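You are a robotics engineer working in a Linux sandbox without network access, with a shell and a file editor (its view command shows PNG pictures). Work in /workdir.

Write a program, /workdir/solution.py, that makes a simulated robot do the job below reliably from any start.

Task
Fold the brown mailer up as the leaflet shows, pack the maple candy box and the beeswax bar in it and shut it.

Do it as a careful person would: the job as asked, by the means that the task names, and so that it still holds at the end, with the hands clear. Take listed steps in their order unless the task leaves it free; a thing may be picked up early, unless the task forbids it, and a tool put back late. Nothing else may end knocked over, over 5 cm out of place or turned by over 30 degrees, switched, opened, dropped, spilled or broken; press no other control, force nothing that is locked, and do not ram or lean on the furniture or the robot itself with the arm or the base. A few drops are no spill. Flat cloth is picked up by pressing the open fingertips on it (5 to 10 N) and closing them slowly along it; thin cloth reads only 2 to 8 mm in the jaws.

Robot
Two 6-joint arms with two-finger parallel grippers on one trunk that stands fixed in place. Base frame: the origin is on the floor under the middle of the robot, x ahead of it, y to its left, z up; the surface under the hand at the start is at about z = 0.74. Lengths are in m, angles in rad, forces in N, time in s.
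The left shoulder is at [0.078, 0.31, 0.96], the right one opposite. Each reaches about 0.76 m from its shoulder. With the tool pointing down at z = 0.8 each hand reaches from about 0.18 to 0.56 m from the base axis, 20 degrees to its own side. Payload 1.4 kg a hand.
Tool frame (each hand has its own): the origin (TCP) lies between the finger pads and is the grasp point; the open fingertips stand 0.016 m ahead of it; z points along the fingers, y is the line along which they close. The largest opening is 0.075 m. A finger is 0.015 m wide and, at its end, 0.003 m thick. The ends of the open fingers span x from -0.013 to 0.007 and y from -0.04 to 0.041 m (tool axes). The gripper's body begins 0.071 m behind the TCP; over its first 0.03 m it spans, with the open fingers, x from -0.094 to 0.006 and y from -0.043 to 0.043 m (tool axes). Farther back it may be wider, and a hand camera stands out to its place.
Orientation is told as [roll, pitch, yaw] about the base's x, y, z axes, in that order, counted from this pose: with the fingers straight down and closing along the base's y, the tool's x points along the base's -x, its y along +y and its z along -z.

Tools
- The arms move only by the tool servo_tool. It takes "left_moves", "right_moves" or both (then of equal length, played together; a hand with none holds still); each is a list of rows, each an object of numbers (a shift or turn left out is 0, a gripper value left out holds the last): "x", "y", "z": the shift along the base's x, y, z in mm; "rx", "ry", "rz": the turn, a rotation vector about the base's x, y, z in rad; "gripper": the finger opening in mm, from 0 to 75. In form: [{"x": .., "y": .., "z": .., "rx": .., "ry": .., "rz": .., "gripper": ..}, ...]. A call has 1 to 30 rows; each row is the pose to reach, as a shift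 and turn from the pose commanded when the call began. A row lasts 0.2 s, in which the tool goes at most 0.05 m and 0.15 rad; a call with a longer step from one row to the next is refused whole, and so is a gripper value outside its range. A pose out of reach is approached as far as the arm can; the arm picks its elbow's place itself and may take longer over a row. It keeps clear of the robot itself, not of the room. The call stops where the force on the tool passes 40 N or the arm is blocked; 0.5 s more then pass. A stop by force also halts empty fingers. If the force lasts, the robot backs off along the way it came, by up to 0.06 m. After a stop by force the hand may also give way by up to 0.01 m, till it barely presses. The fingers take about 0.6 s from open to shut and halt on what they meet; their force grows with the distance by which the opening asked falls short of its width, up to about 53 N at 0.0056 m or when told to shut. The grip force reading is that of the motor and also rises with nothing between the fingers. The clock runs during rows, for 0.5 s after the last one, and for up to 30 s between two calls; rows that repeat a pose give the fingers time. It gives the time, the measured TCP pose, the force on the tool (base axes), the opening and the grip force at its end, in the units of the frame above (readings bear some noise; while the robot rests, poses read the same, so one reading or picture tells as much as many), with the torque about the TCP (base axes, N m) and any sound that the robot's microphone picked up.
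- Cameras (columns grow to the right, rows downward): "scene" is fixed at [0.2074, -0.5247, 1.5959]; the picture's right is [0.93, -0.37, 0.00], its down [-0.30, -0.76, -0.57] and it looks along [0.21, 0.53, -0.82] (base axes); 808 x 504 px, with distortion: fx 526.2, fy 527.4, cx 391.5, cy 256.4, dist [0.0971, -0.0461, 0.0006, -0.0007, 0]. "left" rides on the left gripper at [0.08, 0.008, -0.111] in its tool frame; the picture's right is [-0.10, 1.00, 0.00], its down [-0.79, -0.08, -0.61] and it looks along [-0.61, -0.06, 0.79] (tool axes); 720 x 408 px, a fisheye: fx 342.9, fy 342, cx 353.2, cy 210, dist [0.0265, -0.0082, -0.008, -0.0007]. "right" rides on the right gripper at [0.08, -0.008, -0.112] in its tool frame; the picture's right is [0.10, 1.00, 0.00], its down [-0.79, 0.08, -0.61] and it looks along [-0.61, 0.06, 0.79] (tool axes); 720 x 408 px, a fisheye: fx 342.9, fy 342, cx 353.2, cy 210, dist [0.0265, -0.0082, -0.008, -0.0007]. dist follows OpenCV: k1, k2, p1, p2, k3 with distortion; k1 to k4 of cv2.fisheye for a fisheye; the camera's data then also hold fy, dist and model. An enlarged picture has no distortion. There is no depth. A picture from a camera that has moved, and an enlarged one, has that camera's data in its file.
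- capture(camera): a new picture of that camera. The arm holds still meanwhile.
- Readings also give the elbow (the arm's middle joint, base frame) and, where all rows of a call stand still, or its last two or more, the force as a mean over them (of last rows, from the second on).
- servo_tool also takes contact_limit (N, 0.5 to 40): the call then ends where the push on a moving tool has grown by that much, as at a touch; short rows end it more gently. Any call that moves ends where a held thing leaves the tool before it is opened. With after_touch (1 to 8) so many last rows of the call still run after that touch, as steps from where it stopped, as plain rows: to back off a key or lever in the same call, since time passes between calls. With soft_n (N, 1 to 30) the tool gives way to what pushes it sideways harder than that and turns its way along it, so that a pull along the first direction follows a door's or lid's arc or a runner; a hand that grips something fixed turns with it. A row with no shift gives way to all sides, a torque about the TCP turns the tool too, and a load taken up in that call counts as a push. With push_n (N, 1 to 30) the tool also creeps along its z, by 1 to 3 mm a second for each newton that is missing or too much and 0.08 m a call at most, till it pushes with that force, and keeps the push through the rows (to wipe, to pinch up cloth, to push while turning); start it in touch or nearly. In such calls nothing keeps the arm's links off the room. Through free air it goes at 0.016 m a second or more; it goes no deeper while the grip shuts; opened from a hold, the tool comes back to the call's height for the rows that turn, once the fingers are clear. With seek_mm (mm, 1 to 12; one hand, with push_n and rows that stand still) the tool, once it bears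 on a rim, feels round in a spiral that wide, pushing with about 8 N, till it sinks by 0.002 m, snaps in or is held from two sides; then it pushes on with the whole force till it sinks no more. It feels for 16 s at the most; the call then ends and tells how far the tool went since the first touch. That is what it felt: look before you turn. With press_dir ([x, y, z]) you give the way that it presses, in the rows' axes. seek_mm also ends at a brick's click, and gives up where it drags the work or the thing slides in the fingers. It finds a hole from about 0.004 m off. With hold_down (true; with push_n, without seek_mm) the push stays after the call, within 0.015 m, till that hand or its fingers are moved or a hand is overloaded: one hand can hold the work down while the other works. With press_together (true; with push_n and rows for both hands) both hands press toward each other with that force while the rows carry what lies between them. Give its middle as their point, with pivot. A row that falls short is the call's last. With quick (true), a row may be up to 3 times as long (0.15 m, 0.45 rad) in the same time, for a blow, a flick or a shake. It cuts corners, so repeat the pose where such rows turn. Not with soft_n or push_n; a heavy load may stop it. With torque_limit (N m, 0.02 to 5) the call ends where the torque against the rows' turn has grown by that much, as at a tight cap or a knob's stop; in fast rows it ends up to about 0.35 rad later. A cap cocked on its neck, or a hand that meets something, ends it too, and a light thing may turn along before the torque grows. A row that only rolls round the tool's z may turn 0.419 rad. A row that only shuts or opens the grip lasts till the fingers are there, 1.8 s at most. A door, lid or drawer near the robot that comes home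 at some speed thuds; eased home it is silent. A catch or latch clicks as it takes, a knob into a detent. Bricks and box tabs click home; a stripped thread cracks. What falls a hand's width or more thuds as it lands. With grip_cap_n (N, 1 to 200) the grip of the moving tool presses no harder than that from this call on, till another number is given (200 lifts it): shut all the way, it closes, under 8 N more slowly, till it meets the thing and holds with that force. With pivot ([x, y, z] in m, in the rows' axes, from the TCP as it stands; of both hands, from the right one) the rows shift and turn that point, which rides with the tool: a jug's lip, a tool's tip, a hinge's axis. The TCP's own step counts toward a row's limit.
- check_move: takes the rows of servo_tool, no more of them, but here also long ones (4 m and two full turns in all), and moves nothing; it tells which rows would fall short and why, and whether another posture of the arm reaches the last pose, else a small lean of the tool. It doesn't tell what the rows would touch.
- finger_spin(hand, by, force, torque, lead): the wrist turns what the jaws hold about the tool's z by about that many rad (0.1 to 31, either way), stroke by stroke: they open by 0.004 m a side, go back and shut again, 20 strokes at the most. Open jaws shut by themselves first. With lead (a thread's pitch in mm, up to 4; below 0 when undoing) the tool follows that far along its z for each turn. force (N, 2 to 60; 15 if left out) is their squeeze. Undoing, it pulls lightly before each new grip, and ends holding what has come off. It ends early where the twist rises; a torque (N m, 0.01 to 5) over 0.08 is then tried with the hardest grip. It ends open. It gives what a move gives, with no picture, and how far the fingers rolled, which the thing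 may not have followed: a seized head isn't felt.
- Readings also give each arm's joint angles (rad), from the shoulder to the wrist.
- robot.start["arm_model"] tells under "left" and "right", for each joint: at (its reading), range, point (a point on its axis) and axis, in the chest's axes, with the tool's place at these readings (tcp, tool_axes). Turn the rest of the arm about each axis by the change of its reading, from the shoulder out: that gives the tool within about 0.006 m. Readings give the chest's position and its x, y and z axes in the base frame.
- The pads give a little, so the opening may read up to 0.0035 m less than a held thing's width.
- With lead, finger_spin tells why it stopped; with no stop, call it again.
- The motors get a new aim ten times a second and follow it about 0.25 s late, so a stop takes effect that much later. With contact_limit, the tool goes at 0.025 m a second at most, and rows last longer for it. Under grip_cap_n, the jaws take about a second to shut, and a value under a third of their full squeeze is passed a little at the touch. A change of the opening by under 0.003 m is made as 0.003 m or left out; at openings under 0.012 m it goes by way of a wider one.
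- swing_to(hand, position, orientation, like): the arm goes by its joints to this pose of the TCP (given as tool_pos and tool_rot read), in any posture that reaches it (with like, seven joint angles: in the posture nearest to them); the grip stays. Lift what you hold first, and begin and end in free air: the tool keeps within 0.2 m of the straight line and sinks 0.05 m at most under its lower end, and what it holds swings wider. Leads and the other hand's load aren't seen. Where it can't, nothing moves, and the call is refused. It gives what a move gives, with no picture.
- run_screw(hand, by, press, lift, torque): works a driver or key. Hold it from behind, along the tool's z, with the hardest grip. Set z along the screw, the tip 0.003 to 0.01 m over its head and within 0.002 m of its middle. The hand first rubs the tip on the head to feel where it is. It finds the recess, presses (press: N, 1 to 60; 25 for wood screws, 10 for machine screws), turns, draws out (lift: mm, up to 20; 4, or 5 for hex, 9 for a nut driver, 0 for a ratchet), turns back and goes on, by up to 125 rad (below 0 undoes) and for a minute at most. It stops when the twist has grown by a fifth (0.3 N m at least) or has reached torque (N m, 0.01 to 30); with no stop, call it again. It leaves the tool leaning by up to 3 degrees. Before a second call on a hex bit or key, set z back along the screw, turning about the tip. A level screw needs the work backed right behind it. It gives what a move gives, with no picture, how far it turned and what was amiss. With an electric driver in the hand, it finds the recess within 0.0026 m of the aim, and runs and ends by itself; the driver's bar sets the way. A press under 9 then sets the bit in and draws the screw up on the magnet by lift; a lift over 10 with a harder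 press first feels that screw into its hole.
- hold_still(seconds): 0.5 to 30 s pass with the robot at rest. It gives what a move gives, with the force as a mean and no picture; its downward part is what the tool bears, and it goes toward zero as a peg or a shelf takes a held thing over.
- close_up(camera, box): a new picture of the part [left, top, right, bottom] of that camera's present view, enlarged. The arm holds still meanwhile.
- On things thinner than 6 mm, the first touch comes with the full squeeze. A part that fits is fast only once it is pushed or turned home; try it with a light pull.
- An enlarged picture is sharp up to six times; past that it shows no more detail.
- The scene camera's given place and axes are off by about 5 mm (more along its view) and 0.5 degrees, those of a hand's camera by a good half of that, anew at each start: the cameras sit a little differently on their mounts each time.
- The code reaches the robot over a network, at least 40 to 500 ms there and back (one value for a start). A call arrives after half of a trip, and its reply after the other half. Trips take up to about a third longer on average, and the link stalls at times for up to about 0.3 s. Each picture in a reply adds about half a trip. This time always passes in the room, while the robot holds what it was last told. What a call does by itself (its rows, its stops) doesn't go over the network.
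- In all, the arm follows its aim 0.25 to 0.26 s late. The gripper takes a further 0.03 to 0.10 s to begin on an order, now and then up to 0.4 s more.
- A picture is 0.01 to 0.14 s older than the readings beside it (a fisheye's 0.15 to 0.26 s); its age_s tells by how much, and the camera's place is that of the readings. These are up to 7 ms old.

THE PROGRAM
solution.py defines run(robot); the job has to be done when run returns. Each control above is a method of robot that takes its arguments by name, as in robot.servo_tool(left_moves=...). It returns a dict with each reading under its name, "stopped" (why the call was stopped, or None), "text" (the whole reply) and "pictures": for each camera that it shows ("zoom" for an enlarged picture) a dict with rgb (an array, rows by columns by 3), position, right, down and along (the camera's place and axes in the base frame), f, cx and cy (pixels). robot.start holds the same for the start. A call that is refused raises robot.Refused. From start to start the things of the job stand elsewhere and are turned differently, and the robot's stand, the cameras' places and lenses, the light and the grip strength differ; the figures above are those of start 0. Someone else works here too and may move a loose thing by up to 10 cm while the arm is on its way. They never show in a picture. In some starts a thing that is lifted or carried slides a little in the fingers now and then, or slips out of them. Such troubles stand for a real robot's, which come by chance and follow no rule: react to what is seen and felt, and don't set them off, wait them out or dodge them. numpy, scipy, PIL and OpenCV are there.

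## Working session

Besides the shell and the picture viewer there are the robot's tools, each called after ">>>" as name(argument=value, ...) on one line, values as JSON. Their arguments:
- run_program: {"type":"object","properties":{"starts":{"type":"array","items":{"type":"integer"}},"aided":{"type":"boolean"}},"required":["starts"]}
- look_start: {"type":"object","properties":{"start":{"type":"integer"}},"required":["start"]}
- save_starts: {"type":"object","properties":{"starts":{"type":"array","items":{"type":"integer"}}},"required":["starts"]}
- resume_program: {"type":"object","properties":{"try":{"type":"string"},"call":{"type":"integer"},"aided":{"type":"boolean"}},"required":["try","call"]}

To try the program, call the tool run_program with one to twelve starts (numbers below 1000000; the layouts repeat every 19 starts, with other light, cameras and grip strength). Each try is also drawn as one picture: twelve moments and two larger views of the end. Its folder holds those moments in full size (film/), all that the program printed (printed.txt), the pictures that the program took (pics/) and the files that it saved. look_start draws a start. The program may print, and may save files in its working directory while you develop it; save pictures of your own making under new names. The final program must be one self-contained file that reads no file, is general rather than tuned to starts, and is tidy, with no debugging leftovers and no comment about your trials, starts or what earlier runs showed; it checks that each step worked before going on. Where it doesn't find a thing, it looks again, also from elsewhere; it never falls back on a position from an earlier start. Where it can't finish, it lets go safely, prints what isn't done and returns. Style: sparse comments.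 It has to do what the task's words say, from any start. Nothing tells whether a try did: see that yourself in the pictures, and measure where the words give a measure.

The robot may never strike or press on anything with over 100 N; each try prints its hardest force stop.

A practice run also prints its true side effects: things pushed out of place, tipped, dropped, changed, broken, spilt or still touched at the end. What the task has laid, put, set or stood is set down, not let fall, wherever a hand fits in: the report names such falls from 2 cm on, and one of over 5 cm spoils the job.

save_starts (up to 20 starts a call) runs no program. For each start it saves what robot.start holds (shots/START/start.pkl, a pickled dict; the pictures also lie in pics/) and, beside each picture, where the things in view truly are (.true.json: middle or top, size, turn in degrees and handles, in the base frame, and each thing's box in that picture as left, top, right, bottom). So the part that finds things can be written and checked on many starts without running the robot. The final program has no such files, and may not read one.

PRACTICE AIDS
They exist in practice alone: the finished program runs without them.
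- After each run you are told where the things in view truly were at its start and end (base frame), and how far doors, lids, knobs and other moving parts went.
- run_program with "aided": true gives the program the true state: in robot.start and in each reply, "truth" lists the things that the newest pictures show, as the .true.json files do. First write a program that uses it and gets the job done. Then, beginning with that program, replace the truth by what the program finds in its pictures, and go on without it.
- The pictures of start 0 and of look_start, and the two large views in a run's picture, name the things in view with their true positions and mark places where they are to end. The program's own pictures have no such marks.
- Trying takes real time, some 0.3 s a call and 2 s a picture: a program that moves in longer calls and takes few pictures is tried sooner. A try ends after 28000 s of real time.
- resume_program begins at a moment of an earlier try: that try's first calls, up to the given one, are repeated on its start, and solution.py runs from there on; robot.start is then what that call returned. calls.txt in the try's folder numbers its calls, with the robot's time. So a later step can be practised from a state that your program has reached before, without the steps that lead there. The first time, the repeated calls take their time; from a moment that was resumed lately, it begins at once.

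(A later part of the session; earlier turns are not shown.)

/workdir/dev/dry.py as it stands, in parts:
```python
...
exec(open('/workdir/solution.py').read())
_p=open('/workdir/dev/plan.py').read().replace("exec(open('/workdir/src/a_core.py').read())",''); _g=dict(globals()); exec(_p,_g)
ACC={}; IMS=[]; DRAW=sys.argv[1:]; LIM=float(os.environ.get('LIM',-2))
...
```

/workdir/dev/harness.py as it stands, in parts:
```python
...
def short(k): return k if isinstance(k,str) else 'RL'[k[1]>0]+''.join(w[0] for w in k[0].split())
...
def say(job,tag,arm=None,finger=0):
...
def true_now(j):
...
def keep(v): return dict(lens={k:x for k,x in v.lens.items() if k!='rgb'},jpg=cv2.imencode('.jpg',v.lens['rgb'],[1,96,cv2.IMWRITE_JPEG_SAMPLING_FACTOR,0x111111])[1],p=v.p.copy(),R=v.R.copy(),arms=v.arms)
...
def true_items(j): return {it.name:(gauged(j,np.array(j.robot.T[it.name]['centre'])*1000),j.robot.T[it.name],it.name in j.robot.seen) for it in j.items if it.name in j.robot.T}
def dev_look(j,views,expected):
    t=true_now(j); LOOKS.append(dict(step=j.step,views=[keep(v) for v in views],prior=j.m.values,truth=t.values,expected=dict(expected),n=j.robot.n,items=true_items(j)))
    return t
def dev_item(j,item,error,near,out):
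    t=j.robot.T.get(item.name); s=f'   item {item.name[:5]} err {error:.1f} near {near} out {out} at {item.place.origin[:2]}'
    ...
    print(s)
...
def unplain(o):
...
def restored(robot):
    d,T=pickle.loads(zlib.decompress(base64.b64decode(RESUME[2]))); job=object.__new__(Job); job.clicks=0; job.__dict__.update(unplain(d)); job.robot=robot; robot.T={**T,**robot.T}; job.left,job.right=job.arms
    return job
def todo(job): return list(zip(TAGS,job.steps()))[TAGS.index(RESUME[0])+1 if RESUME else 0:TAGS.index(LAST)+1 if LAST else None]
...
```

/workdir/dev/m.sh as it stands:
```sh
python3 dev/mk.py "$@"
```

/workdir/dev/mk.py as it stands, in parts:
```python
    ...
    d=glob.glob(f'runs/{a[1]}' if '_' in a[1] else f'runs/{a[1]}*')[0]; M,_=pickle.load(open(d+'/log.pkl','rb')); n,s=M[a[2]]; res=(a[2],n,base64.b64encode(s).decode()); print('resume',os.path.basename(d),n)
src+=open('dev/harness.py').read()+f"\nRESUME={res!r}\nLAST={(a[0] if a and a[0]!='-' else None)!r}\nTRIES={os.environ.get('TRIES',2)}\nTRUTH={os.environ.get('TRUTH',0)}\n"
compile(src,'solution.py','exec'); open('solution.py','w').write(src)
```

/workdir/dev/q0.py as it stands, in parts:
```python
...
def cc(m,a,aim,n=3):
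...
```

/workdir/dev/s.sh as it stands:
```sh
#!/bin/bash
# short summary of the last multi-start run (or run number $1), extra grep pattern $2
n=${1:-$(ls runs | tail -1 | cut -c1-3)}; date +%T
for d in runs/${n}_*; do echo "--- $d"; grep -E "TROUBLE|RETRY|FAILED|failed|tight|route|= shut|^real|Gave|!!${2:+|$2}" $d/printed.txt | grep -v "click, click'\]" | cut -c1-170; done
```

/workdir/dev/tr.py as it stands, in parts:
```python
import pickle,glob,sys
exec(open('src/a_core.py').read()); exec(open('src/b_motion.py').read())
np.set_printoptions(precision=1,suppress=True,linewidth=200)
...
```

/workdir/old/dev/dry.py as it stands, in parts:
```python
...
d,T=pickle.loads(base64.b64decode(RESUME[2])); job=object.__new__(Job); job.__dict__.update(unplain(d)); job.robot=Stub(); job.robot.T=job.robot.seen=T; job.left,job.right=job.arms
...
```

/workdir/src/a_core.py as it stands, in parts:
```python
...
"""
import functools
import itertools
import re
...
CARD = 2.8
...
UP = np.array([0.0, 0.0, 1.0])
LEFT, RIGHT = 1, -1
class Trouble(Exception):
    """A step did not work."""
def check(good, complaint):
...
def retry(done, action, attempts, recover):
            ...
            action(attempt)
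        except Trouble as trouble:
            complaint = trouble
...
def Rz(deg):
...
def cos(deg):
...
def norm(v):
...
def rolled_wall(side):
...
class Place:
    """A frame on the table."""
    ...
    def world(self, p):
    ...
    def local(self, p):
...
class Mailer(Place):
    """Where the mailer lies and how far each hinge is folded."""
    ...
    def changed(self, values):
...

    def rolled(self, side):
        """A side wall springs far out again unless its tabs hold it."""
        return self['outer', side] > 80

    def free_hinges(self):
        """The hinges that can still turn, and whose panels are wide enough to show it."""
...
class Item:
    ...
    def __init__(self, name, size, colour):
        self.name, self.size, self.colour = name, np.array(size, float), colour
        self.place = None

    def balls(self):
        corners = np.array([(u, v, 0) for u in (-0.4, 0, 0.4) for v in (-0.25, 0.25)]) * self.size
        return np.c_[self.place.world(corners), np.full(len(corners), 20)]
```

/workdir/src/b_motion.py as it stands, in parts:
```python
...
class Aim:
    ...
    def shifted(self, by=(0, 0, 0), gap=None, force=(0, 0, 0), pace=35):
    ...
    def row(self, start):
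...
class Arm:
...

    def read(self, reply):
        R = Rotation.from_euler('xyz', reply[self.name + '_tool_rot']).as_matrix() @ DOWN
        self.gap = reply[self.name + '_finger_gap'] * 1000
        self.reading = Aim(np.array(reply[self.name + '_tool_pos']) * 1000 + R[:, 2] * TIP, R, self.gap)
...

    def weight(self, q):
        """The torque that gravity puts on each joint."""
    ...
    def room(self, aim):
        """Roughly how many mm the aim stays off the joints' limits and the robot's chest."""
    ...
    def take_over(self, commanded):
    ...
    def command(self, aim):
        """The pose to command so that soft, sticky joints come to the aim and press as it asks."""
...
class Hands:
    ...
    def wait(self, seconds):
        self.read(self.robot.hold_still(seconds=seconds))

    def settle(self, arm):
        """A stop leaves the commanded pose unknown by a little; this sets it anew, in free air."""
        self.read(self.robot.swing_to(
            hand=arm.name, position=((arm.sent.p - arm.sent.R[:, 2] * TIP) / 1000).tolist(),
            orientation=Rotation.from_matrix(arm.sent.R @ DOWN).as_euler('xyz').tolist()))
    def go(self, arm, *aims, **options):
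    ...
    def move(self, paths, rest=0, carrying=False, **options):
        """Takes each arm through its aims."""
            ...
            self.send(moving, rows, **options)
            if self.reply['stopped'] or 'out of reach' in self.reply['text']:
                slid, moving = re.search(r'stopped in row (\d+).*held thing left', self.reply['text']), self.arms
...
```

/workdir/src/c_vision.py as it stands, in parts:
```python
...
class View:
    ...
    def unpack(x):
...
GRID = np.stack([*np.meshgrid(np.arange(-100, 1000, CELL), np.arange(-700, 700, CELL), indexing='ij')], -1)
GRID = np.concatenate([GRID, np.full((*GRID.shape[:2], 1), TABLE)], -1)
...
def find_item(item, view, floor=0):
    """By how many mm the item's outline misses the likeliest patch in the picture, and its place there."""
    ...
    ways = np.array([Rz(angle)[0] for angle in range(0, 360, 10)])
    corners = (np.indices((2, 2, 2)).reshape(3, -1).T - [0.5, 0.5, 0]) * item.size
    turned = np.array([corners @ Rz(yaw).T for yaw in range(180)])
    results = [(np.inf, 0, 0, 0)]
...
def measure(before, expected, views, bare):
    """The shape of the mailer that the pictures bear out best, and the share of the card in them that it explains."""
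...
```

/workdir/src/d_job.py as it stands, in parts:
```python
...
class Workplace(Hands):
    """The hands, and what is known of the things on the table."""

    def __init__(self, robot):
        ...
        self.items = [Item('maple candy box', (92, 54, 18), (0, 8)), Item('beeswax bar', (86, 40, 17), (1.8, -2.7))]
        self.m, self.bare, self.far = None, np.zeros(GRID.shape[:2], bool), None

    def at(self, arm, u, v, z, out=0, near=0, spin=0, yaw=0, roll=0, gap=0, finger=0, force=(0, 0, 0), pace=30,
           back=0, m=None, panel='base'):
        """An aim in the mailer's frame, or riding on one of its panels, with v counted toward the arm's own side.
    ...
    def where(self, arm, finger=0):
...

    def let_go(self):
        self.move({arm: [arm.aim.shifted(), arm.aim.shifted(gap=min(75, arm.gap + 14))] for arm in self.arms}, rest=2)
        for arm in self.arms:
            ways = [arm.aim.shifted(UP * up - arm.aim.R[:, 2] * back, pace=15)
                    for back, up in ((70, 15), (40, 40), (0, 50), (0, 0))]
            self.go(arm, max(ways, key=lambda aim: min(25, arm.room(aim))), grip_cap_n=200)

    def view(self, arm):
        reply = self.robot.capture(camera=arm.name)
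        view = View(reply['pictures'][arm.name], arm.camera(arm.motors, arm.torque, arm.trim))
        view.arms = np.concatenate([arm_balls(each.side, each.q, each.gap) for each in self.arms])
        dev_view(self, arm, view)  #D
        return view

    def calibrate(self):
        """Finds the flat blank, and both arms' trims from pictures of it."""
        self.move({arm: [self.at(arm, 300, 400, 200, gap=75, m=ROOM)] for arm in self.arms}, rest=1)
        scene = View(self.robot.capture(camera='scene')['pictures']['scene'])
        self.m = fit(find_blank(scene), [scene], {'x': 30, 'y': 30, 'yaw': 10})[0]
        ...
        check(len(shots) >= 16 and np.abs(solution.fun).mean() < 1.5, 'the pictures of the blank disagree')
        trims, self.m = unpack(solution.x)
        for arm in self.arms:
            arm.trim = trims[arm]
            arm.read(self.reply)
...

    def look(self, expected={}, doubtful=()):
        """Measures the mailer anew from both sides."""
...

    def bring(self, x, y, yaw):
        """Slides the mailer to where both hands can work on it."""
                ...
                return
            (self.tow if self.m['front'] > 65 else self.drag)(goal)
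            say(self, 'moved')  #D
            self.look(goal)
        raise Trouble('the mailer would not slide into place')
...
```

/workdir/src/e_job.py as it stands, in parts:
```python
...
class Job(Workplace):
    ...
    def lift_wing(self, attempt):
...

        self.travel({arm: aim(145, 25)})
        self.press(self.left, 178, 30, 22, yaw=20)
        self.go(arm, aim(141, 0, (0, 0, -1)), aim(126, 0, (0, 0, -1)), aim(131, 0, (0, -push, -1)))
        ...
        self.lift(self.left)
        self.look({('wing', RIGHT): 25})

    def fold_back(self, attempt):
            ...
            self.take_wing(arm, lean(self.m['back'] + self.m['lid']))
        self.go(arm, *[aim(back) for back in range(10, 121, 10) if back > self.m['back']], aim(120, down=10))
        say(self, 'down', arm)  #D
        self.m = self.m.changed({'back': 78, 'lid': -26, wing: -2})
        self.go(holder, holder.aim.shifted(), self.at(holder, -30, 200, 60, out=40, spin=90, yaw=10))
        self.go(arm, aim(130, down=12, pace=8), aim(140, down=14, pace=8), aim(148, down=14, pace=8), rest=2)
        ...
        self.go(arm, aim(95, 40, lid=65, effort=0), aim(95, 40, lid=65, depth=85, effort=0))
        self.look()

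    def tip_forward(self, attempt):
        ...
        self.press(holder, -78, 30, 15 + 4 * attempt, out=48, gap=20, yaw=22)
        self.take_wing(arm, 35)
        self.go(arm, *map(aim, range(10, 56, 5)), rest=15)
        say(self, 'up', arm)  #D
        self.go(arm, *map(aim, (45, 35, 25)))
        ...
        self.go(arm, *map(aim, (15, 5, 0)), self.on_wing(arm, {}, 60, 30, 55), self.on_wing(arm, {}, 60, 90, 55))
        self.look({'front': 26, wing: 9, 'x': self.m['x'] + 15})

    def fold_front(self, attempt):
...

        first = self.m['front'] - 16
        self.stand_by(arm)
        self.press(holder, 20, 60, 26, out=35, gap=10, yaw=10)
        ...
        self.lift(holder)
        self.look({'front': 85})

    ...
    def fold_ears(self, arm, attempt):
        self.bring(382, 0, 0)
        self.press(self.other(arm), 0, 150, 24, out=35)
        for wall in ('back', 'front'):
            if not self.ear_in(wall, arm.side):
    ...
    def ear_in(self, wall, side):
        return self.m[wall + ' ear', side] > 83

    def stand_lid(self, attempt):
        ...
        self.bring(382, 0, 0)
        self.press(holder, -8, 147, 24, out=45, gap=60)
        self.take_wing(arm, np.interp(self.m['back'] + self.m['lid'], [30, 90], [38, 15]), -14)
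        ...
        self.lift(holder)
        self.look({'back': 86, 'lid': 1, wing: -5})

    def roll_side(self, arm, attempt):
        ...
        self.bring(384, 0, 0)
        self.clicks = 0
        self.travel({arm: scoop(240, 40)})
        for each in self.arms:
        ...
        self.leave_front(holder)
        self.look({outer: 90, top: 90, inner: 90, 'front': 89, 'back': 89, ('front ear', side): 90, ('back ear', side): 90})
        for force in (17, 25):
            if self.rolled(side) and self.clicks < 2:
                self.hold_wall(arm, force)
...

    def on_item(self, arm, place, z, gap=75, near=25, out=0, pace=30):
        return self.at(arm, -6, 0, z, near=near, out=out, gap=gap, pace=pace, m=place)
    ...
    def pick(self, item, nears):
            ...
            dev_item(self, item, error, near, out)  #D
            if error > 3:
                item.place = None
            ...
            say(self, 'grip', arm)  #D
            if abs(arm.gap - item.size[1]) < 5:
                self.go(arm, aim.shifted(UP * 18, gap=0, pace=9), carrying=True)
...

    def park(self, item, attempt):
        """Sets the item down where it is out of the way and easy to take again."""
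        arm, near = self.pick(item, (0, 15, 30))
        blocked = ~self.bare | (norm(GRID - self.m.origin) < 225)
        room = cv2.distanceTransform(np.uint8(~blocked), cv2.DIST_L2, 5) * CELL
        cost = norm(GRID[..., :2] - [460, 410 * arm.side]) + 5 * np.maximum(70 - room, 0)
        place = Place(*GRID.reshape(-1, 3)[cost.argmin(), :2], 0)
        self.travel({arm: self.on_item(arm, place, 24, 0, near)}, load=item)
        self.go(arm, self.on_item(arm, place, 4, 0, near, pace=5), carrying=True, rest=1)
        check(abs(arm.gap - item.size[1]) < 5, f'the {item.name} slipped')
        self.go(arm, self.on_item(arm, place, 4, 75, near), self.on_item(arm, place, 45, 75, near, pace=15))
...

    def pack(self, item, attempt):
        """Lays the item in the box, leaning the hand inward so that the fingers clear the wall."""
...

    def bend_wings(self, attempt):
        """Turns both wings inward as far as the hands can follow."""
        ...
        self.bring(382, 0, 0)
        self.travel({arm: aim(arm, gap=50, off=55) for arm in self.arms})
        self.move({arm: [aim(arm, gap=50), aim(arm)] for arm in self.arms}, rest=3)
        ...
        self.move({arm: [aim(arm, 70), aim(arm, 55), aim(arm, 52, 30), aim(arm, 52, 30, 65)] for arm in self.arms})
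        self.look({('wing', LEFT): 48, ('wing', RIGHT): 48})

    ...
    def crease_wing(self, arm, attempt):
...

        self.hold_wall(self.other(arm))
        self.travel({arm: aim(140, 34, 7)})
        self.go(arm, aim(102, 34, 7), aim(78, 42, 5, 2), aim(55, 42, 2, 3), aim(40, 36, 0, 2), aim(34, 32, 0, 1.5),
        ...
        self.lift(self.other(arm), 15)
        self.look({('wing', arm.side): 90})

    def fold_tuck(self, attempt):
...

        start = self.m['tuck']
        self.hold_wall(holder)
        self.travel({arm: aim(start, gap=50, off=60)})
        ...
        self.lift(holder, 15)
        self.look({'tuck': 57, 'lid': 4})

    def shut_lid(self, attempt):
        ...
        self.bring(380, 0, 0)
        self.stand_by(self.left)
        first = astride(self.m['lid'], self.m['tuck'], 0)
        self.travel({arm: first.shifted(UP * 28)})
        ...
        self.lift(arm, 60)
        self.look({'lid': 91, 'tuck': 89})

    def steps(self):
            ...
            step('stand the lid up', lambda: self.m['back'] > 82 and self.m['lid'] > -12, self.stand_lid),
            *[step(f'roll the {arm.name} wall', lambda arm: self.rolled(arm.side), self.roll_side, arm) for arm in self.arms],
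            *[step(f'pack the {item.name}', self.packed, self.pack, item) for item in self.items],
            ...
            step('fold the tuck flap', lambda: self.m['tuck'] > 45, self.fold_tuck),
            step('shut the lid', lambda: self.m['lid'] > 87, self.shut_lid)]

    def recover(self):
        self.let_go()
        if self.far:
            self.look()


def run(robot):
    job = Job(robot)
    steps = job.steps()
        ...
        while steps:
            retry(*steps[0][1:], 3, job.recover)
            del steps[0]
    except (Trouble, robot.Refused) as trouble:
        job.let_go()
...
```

```bash
cd /workdir && cat > dev/ed.py <<'E'
def edit(f,*pairs):
    f='/workdir/'+f; s=open(f).read()
    for a,b in zip(pairs[::2],pairs[1::2]):
        assert s.count(a)==1,(s.count(a),a)
        s=s.replace(a,b)
    open(f,'w').write(s)
def between(f,a,b,new):
    f='/workdir/'+f; s=open(f).read(); i=s.index(a); j=s.index(b,i) if b else len(s); open(f,'w').write(s[:i]+new+s[j:])
E
python3 - <<'E'
exec(open('dev/ed.py').read())
between('src/b_motion.py',"            if self.reply['stopped'] or 'out of reach'",None,'''            if self.reply['stopped']:
                slid, moving = re.search(r'stopped in row (\\d+).*held thing left', self.reply['text']), self.arms
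                for arm in self.arms:
                    arm.sent = arm.reading.shifted(gap=arm.sent.gap)
                check(slid and not carrying, self.reply['stopped'])
                commands = rows[int(slid[1]):] + commands or rows[-1:]
                options.pop('grip_cap_n', None)
            check('out of reach' not in self.reply['text'], 'an arm fell short')

    def send(self, moving, rows, **options):
        for arm, commands in zip(self.arms, zip(*rows)):
            if arm in moving:
                options[arm.name + '_moves'] = [command.row(arm.sent) for command in commands]
        reply = self.call('servo_tool', **options)
        self.left.sent, self.right.sent = rows[-1]
        self.read(reply)
''')
edit('src/b_motion.py','''    def read(self, reply):
        self.reply = reply
''','''    def call(self, control, **arguments):
        try:
            return getattr(self.robot, control)(**arguments)
        except self.robot.Refused as refusal:
            raise Trouble(refusal) from refusal

    def read(self, reply):
        self.reply = reply
''',"self.robot.hold_still(seconds=seconds)","self.call('hold_still', seconds=seconds)",
"""self.robot.swing_to(
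            hand""","""self.call(
            'swing_to', hand""")
between('src/d_job.py',"    def let_go(self):","    def view(","""    def let_go(self):
        \"\"\"Eases off wherever the hands have got to, opens them and draws them back.\"\"\"
        def ease(arm):
            return [arm.aim.shifted(), arm.aim.shifted(gap=min(75, arm.gap + 12))]

        def withdraw(arm):
            ways = [arm.aim.shifted(UP * up - arm.aim.R[:, 2] * back, pace=15)
                    for back, up in ((70, 15), (40, 40), (0, 50), (0, 0))]
            return [max(ways, key=lambda aim: min(25, arm.room(aim)))]

        for path, arms, cap in ((ease, self.arms, 10), (withdraw, self.arms[:1], 200), (withdraw, self.arms[1:], 200)):
            for arm in arms:
                arm.take_over(arm.sent)
            with contextlib.suppress(Trouble):
                self.move({arm: path(arm) for arm in arms}, rest=2, grip_cap_n=cap)

""")
between('src/d_job.py',"    def look(self","    def bring(","""    def look(self):
        \"\"\"Measures the mailer anew from both sides, and returns the views from above.\"\"\"
        hope, self.hope = self.hope, {}
        self.m = self.seen.changed(hope)
        for aside in (0, 30, -25):
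            over, views = Place(np.clip(self.m['x'] + 60 * cos(self.m['back']), 370, 470) + abs(aside),
                                np.clip(self.m['y'] + aside, -120, 120), np.clip(self.m['yaw'], -10, 10)), []
            for posture in ((-42, 130, 275, 9, 18, 90), (10, 190, 140, 33, 0, 90)):
                self.travel({arm: self.at(arm, *posture, gap=75, m=over) for arm in self.arms}, rest=2)
                views += map(self.view, self.arms)
            kept = [keep(view) for view in views]  #D
            self.m, misfit = measure(self.seen, hope, views, self.bare)
            for side in filter(self.m.rolled, (LEFT, RIGHT)):
                self.m = self.m.changed(rolled_wall(side))
            dev_look(self, kept, hope, misfit)  #D
            if misfit < 5000:
                self.seen = self.m
                return views[:2]
        raise Trouble('the mailer has no shape that can be made out')

""")
edit('src/d_job.py',"self.robot.capture(camera=arm.name)","self.call('capture', camera=arm.name)","self.robot.capture(camera='scene')","self.call('capture', camera='scene')",
"        self.m, self.bare, self.far = None, np.zeros(GRID.shape[:2], bool), None\n","        self.m = self.seen = self.far = None\n        self.hope, self.bare = {}, np.zeros(GRID.shape[:2], bool)\n",
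"        trims, self.m = unpack(solution.x)\n","        trims, self.m = unpack(solution.x)\n        self.seen = self.m\n",
"""            (self.tow if""","""            self.hope = goal
            (self.tow if""","self.look(goal)","self.look()",
'''"""The hands, and what is known of the things on the table."""''','''"""The hands, and what is known of the table: m is the mailer, seen its last measure, hope what is to change."""''')
edit('src/a_core.py',"import functools\n","import contextlib\nimport functools\n")
edit('src/e_job.py',
"        self.travel({arm: aim(145, 25)})\n","        self.hope = {('wing', RIGHT): 25}\n        self.travel({arm: aim(145, 25)})\n","self.look({('wing', RIGHT): 25})","self.look()",
"        self.m = self.m.changed({'back': 78, 'lid': -26, wing: -2})\n","",
"        self.go(arm, *[aim(back) for back in range(10, 121","        self.hope = {'back': 78, 'lid': -26, wing: -2}\n        self.go(arm, *[aim(back) for back in range(10, 121",
"self.look({'front': 26, wing: 9, 'x': self.m['x'] + 15})","self.look()","        self.take_wing(arm, 35)\n","        self.take_wing(arm, 35)\n        self.hope = {'front': 26, wing: 9, 'x': self.m['x'] + 15}\n",
"self.look({'front': 85})","self.look()","        first = self.m['front'] - 16\n","        first, self.hope = self.m['front'] - 16, {'front': 85}\n",
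"        self.press(self.other(arm), 0, 150, 24, out=35)\n","        self.hope = {('back ear', arm.side): 92, ('front ear', arm.side): 92}\n        self.press(self.other(arm), 0, 150, 24, out=35)\n",
"side] > 83","side] > 80",
"self.look({'back': 86, 'lid': 1, wing: -5})","self.look()","        self.press(holder, -8, 147","        self.hope = {'back': 86, 'lid': 1, wing: -5}\n        self.press(holder, -8, 147",
"self.look({outer: 90, top: 90, inner: 90, 'front': 89, 'back': 89, ('front ear', side): 90, ('back ear', side): 90})","self.look()",
"        self.clicks = 0\n","        self.clicks, self.hope = 0, rolled_wall(side) | {'front': 89, 'back': 89}\n",
"if self.rolled(side) and","if self.m.rolled(side) and",
"""    def rolled(self, side):
        return self.m['outer', side] > 82 and self.m['top', side] + self.m['inner', side] > 160

""","","lambda arm: self.rolled(","lambda arm: self.m.rolled(",
"self.look({('wing', LEFT): 48, ('wing', RIGHT): 48})","self.look()","        self.travel({arm: aim(arm, gap=50, off=55)","        self.hope = {('wing', LEFT): 48, ('wing', RIGHT): 48}\n        self.travel({arm: aim(arm, gap=50, off=55)",
"self.look({('wing', arm.side): 90})","self.look()","        self.hold_wall(self.other(arm))\n","        self.hope = {('wing', arm.side): 90}\n        self.hold_wall(self.other(arm))\n",
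"self.look({'tuck': 57, 'lid': 4})","self.look()","        start = self.m['tuck']\n","        start, self.hope = self.m['tuck'], {'tuck': 57, 'lid': 4}\n",
"self.look({'lid': 91, 'tuck': 89})","self.look()","        self.stand_by(self.left)\n","        self.hope = {'lid': 91, 'tuck': 89}\n        self.stand_by(self.left)\n",
"self.m['lid'] > 87","self.m['lid'] > 83",
"            if error > 3:","            if error > 3.5:",
"""        blocked = ~self.bare | (norm(GRID - self.m.origin) < 225)
""","""        blocked = ~self.bare | (norm(GRID - self.m.origin) < 225)
        for other in self.items:
            if other is not item and other.place:
                blocked |= norm(GRID - other.place.origin) < 55
""",
"""        self.let_go()
        if self.far:
            self.look()
""","""        self.let_go()
        for arm in self.arms:
            with contextlib.suppress(Trouble):
                self.settle(arm)
        if self.far:
            self.look()
""","except (Trouble, robot.Refused) as","except Trouble as")
between('src/e_job.py',"    def pack(self","    def bend_wings(",'''    def corners(self, item):
        """The u and v of the item's corners."""
        return self.m.local(item.place.world(item.corners)).T[:2]

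    def boxed(self, item):
        return item.place and (np.abs(self.corners(item).mean(1)) < [45, 72]).all()

    def berth(self, item):
        """Where across the box the item is to lie: the first one on the left."""
        return (49 - 0.35 * item.size[1]) * (LEFT if item is self.items[0] else RIGHT)

    def packed(self, item):
        """Whether it lies in its half of the box, clear of where the wings and the tuck flap come down."""
        if self.boxed(item):
            u, v = self.corners(item)
            return u.min() > -49 and np.abs(v).max() < 75 and (v * np.sign(self.berth(item))).min() > -7

    def look_in(self, item):
        error, place = min((find_item(item, view, CARD) for view in self.look()), key=lambda found: found[0])
        item.place = place  #D
        dev_item(self, item, error, *self.m.local(place.origin)[:2].round())  #D
        item.place = place if error < 6 else None

    def lay_in(self, item):
        """Lays the item in the box, leaning the hand inward so that the fingers clear the wall."""
        for each in self.arms:
            self.stand_by(each)
        arm, near = self.pick(item, (25,))
        berth, width = self.berth(item) * arm.side, item.size[1]
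        way = np.sign(berth)

        def aim(u, v, z, gap=0, pace=20):
            return self.at(arm, u, v, z, near=near, out=-7 * way, gap=gap, pace=pace)

        self.travel({arm: aim(-4, 200, 88)}, load=item)
        self.go(arm, aim(-4, berth - 9 * way, 88), carrying=True, rest=1)
        check(abs(arm.gap - width) < 5, f'the {item.name} slipped')
        self.go(arm, aim(-2, berth - 2 * way, 25, pace=12), aim(0, berth, 11, pace=5), aim(5, berth, 9, pace=3),
                carrying=True, rest=1)
        say(self, 'down', arm)  #D
        self.go(arm, aim(3, berth, 9, width + 7), rest=2)
        self.go(arm, aim(-4, berth - 3 * way, 30, width + 7, pace=10), aim(-4, berth - 10 * way, 88, width + 7, pace=15))
        self.go(arm, aim(-4, 170, 110, width + 7), grip_cap_n=200)

    def nudge(self, item):
        """Slides an item that lies amiss in the box, with both fingertips on its top."""
        arm = self.left if self.berth(item) > 0 else self.right
        u, v = self.corners(item).mean(1)
        skew = (item.place.yaw - self.m.yaw + 90) % 180 - 90
        start, end = (self.at(arm, u, v * arm.side, CARD + item.size[2], near=25, yaw=yaw * arm.side, gap=24, pace=5)
                      for u, v, yaw in ((u, v, skew / 2), (10, self.berth(item), -skew / 2)))
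        force = 3 * (end.p - start.p) / norm(end.p - start.p) - 6 * UP
        self.hold_wall(self.other(arm))
        self.travel({arm: start.shifted(UP * 70)})
        self.go(arm, start.shifted(UP * 10, pace=15), start, start.shifted(force=-6 * UP), start.shifted(force=force),
                end.shifted(force=force, pace=5), end, end.shifted(UP * 70, pace=15))
        self.lift(self.other(arm), 15)

    def pack(self, item, attempt):
        if attempt:
            self.look_in(item)
        if not self.boxed(item):
            self.lay_in(item)
            self.look_in(item)
        for _ in range(2):
            if self.boxed(item) and not self.packed(item):
                self.nudge(item)
                self.look_in(item)

''')
edit('src/a_core.py',"        self.place = None\n","        self.corners, self.place = (np.indices((2, 2, 2)).reshape(3, -1).T - [0.5, 0.5, 0]) * size, None\n",
"""        corners = np.array([(u, v, 0) for u in (-0.4, 0, 0.4) for v in (-0.25, 0.25)]) * self.size
        return np.c_[self.place.world(corners), np.full(len(corners), 20)]""","""        points = np.array([(u, v, 0) for u in (-0.4, 0, 0.4) for v in (-0.25, 0.25)]) * self.size
        return np.c_[self.place.world(points), np.full(len(points), 20)]""")
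edit('src/c_vision.py',"    corners = (np.indices((2, 2, 2)).reshape(3, -1).T - [0.5, 0.5, 0]) * item.size\n","","[corners @ Rz(yaw).T","[item.corners @ Rz(yaw).T")
between('dev/harness.py',"def dev_look(","def dev_item(",'''def dev_look(j,kept,expected,misfit):
    t=true_now(j) if j.robot.T else j.m; LOOKS.append(dict(step=j.step,views=kept,before=j.seen.values,prior=j.seen.values,truth=t.values,expected=dict(expected),n=j.robot.n,items=true_items(j)))
    m=j.m; err=np.array([m[k]-t[k] for k in ('x','y','yaw')]); bad=' '.join(f"{short(k)} {t[k]:.0f}{m[k]-t[k]:+.0f}" for k in t.free_hinges() if abs(m[k]-t[k])>6.5)
    print('   SAW' if bad or np.abs(err).max()>2.2 or misfit>3000 else '   saw',j.step,len(LOOKS)-1,misfit,err,bad)
''')
edit('dev/harness.py',"job.clicks=0; job.__dict__.update(unplain(d));","job.clicks=0; job.hope={}; job.__dict__.update(unplain(d)); job.seen=job.m;")
E
cat dev/dry.py; cat dev/q0.py
```

```text
# dry run of solution.py (dev build): kinematic room, arm-arm room and card room.  S=start when not resumed
import sys,os,json
exec(open('/workdir/solution.py').read())
_p=open('/workdir/dev/plan.py').read().replace("exec(open('/workdir/src/a_core.py').read())",''); _g=dict(globals()); exec(_p,_g)
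ACC={}; IMS=[]; DRAW=sys.argv[1:]; LIM=float(os.environ.get('LIM',-2))
_at=Workplace.at
def at(self,*a,**k):
    x=_at(self,*a,**k); x.m=k.get('m') if isinstance(k.get('m'),Mailer) else None; return x
Workplace.at=at
def move(self,paths,**kw):
    for i in range(max(map(len,paths.values()))):
        goals={a:p[min(i,len(p)-1)] for a,p in paths.items()}
        n=int(max(a.aim.steps_to(g,25,.2) for a,g in goals.items()))+1
        for t in np.arange(1,n+1)/n:
            cur={a:a.aim.toward(goals[a],t) if a in goals else a.aim for a in self.arms}
            for a,g in goals.items():
                c=cur[a]; q,mg=inverse(a.side,c.p,c.R); B=_g['dense'](a.side,q,c.gap,0,20); m=getattr(g,'m',None) or self.m; self.shown=m
                d={'room':a.room(c)-28,'sing':(min(q[4],np.pi-q[4])-.3)*100,'arms':room_between(a.balls(c),self.other(a).balls(cur[self.other(a)]))-22,'table':(B[:,2]-B[:,3]).min()-740}
                if t==1 or not getattr(g,'m',None): d|={short(k):v for k,v in _g['card_clear'](m,B[:-34]).items()}|{'body/'+short(k):v-5 for k,v in _g['card_clear'](m,a.balls(c)[40:]).items()}
                if 'pa' not in self.step: d|={'item':min(room_between(a.balls(c),it.balls()) for it in self.items)-10}
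                for k,v in d.items():
                    k=a.name[0]+':'+k
                    if v<ACC.get(k,(1e9,))[0]: ACC[k]=(v,i)
        for a,g in goals.items(): a.aim=g; a.p,a.R,a.gap=g.p,g.R,max(g.gap,{'C':54,'B':40}.get(self.step[-1],2))
Job.move=move; Job.settle=lambda s,a:None; Job.wait=lambda s,t:None; Job.view=lambda s,a:None
def dev_look(j,views,expected): return j.m
def find_item(item,view): return 1,item.place
dev_item=lambda *a:None
def say(j,tag,arm=None,finger=0):
    bad=[f'{k} {v:.0f}@{i}' for k,(v,i) in sorted(ACC.items(),key=lambda kv:kv[1]) if v<LIM]
    if bad: print(f'{j.step:6s}{tag:10s}',', '.join(bad[:5]),inverse(arm.side,arm.aim.p,arm.aim.R)[0].round(2).tolist() if arm and any('room' in b or 'sing' in b for b in bad) else '')
    ACC.clear()
    if j.step+':'+tag in DRAW: IMS.extend(_g['view'](getattr(j,'shown',j.m),[a.balls(a.aim) for a in j.arms],az,el,(400,330),.7) for az,el in ((180,10),(270,5),(180,89)))
class Stub:
    n=0; time=0; T={}
    def __getattr__(s,k): return lambda **kw:{}
if RESUME: job=restored(Stub()); steps=todo(job)
else:
    S=os.environ.get('S','4'); r=Stub(); r.start=pickle.load(open(f'shots/{S}/start.pkl','rb')); job=Job(r); T={}
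    for cam in('scene','left','right'):
        d=json.load(open(f'shots/{S}/pics/000_{cam}.true.json')); T|={t['name']:t for t in (d if isinstance(d,list) else d.get('things',d))}
    t=T['brown mailer']; job.m=Mailer(dict(x=t['centre'][0]*1000,y=t['centre'][1]*1000,yaw=t['yaw']+90)); job.far=job.m['x']+325; job.bare=(GRID[...,0]>job.m['x']-170)&(abs(GRID[...,1])<510)
    for it in job.items: t=T[it.name]; it.place=Place(t['centre'][0]*1000,t['centre'][1]*1000,t['yaw'])
    for a in job.arms: a.aim=job.at(a,*SEARCH[0],gap=75,m=ROOM)
    steps=todo(job)[1:]
job.reply={"text":""}
for job.step,step in steps:
    t0=time.time()
    try: step[2](0)
    except Trouble as e: print(job.step,'TROUBLE',e)
    say(job,'end')
if IMS: _g['sheet'](IMS)
import sys,os,json,pickle
exec(open('/workdir/solution.py').read())
_p=open('/workdir/dev/plan.py').read().replace("exec(open('/workdir/src/a_core.py').read())",''); _g=dict(globals()); exec(_p,_g)
class Stub:
    n=0; time=0; T={}
r=Stub(); r.start=pickle.load(open('shots/4/start.pkl','rb')); job=Job(r)
def cc(m,a,aim,n=3):
    q,_=inverse(a.side,aim.p,aim.R); B=_g['dense'](a.side,q,aim.gap,0,20)
    d={short(k):v for k,v in _g['card_clear'](m,B[:-34]).items()}|{'b/'+short(k):v for k,v in _g['card_clear'](m,a.balls(aim)[40:]).items()}
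    return f'room {a.room(aim):.0f} {q.round(2).tolist()} '+' '.join(f'{k}:{v:.0f}' for k,v in sorted(d.items(),key=lambda kv:kv[1])[:n])
```

```bash
cd /workdir && python3 - <<'E'
exec(open('dev/ed.py').read())
edit('src/e_job.py','''    def park(self, item, attempt):
        """Sets the item down where it is out of the way and easy to take again."""
        arm, near = self.pick(item, (0, 15, 30))
''','''    def park(self, item, attempt):
        self.set_aside(item, *self.pick(item, (0, 15, 30)))

    def set_aside(self, item, arm, near):
        """Sets the item down where it is out of the way and easy to take again."""
''',
"""        self.travel({arm: aim(-4, 200, 88)}, load=item)
        self.go(arm, aim(-4, berth - 9 * way, 88), carrying=True, rest=1)
        check(abs(arm.gap - width) < 5, f'the {item.name} slipped')
        self.go(arm, aim(-2, berth - 2 * way, 25, pace=12), aim(0, berth, 11, pace=5), aim(5, berth, 9, pace=3),
                carrying=True, rest=1)
""","""        try:
            self.travel({arm: aim(-4, 200, 88)}, load=item)
            self.go(arm, aim(-4, berth - 9 * way, 88), carrying=True, rest=1)
            check(arm.holds(item), f'the {item.name} slipped')
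            self.go(arm, aim(-2, berth - 2 * way, 25, pace=12), aim(0, berth, 11, pace=5), aim(4, berth, 9, pace=3),
                    carrying=True, rest=1)
        except Trouble:
            if arm.holds(item):
                arm.take_over(arm.sent)
                self.go(arm, arm.aim.shifted(UP * (88 - self.where(arm)[2]), pace=15), aim(-4, 200, 88), carrying=True)
                self.set_aside(item, arm, near)
            raise
""","aim(3, berth, 9, width + 7)","aim(2, berth, 9, width + 7)",
"if abs(arm.gap - item.size[1]) < 5:","if arm.holds(item):","check(abs(arm.gap - item.size[1]) < 5,","check(arm.holds(item),")
edit('src/b_motion.py',"    def weight(self, q):","    def holds(self, item):\n        return abs(self.gap - item.size[1]) < 5\n\n    def weight(self, q):")
edit('dev/dry.py',"def dev_look(j,views,expected): return j.m\ndef find_item(item,view): return 1,item.place","""dev_look=keep=lambda *a:None
def measure(b,h,*a): return b.changed(h),0
NUDGED=set()
def find_item(item,view,floor=0):
    if floor:
        bad=item not in NUDGED; return 1,Place(*job.m.world([-5*bad+2,job.berth(item)-15*bad*np.sign(job.berth(item)),0])[:2],job.m.yaw+10*bad)
    return 1,item.place
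_n=Job.nudge; Job.nudge=lambda s,i:(NUDGED.add(i),_n(s,i))""","    steps=todo(job)[1:]","    steps=todo(job)[1:]; job.seen=job.m")
E
dev/m.sh; S=11 LIM=-4 python3 dev/dry.py | cut -c1-200
```

```text
back  pinch      r:Rw -5@2 
front moved      r:body/Rw -21@5, r:Rw -10@4, r:Rbe -5@3 
front up         r:room -19@9 [0.45, -0.45, 3.01, -0.71, 1.12, -0.27]
front hold       r:room -4@0 [-0.46, 0.67, 1.94, 0.14, 2.05, 0.84]
earsR moved      r:front -5@3 
earsR held front r:Rfe -5@1 
earsL held front l:Lfe -5@1 
rollL set        r:front -5@1 
rollL squeezed   l:Lbe -7@8 
rollL palm       l:body/Lfe -4@0 
rollL hold       r:front -5@0 
rollR set        l:front -5@0 
rollR squeezed   r:Rbe -7@8 
rollR palm       r:body/Rfe -4@0 
rollR hold       l:front -4@0, r:body/Rfe -4@0 
packC down       l:body/lid -8@2 
packC hold       l:body/lid -8@0 
packC end        l:body/lid -17@4, l:body/tuck -17@6 
packB down       r:body/lid -8@2 
packB hold       r:body/lid -7@0 
packB end        r:body/tuck -17@6, r:body/lid -17@4, r:body/Rw -8@4 
wingL held       l:body/Lw -7@4, l:Lw -6@1, l:body/tuck -4@5 
wingL end        l:body/Lw -6@0 
wingR held       r:body/Rw -7@4, r:Rw -6@1, r:body/tuck -4@5 
wingR end        r:body/Rw -6@0 
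tuck  held       r:tuck -9@9, r:lid -8@9 
tuck  end        r:tuck -7@0, r:lid -6@0 
shut  69 119     r:front -4@2 
shut  end        r:body/tuck -14@1, r:tuck -14@1 
```

```bash
cd /workdir && python3 - <<'E'
exec(open('dev/q0.py').read())
m=job.m=Mailer(dict(x=384,y=0,yaw=0,back=90,front=89,lid=2)|rolled_wall(1)|rolled_wall(-1)); a=job.left
for near in (25,29,33,38):
    for u,z,gap in ((-4,88,54),(-4,30,60),(-2,9,54),(4,9,54),(-6,21,24),(10,21,24)):
        s=cc(m,a,job.at(a,u,28,z,near=near,out=-7*(gap>30),gap=gap)); print(near,u,z,s[:8],s[s.index(']')+1:])
E
```

```text
25 -4 88 room 50   b/tuck:-1 b/lid:9 tuck:17
25 -4 30 room 46   b/lid:1 b/tuck:7 Li:13
25 -2 9 room 49   b/lid:-0 Li:10 Lt:10
25 4 9 room 55   b/lid:-6 Li:10 Lt:10
25 -6 21 room 44   b/lid:4 b/Lw:11 b/tuck:11
25 10 21 room 60   b/lid:-12 b/tuck:-2 b/Lw:2
29 -4 88 room 42   b/tuck:6 b/lid:16 tuck:22
29 -4 30 room 41   b/lid:8 Li:12 Lt:13
29 -2 9 room 45   b/lid:7 Li:9 Lt:9
29 4 9 room 51   b/lid:1 Li:9 Lt:9
29 -6 21 room 39   b/lid:11 front:14 b/Lw:17
29 10 21 room 55   b/lid:-5 b/tuck:5 b/Lw:5
33 -4 88 room 36   b/tuck:14 b/lid:23 tuck:28
33 -4 30 room 36   Li:12 Lt:12 front:13
33 -2 9 room 44   front:5 b/front:5 Li:8
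33 4 9 room 49   Li:8 Lt:8 b/lid:9
33 -6 21 room 36   front:10 b/front:15 Li:18
33 10 21 room 51   b/lid:2 b/Lw:10 b/tuck:14
38 -4 88 room 30   b/tuck:24 b/lid:32 tuck:36
38 -4 30 room 34   front:8 Li:11 Lt:11
38 -2 9 room 46   front:-2 b/front:-2 Li:7
38 4 9 room 51   front:3 b/front:3 Li:7
38 -6 21 room 37   front:4 b/front:10 Li:17
38 10 21 room 51   b/lid:12 Li:17 Lt:17
```

```bash
cd /workdir && python3 - <<'E'
exec(open('dev/ed.py').read())
edit('src/e_job.py',"self.pick(item, (25,))","self.pick(item, (30,))","item.size[2], near=25,","item.size[2], near=33,",
"""        if not self.boxed(item):
            self.lay_in(item)
""","""        if not self.boxed(item):
            if not self.parked(item):
                self.park(item, attempt)
            self.lay_in(item)
""","gap=75, near=25, out=0, pace=30","gap=75, near=0, out=0, pace=30","retry(*steps[0][1:], 3,","retry(*steps[0][1:], 4,")
E
dev/m.sh; S=11 LIM=-4 python3 dev/dry.py | grep pa| cut -c1-200; sed -i 's/"TROUBLE|/"SAW|TROUBLE|/' dev/s.sh
```

```text
rollL palm       l:body/Lfe -4@0 
rollR palm       r:body/Rfe -4@0 
```

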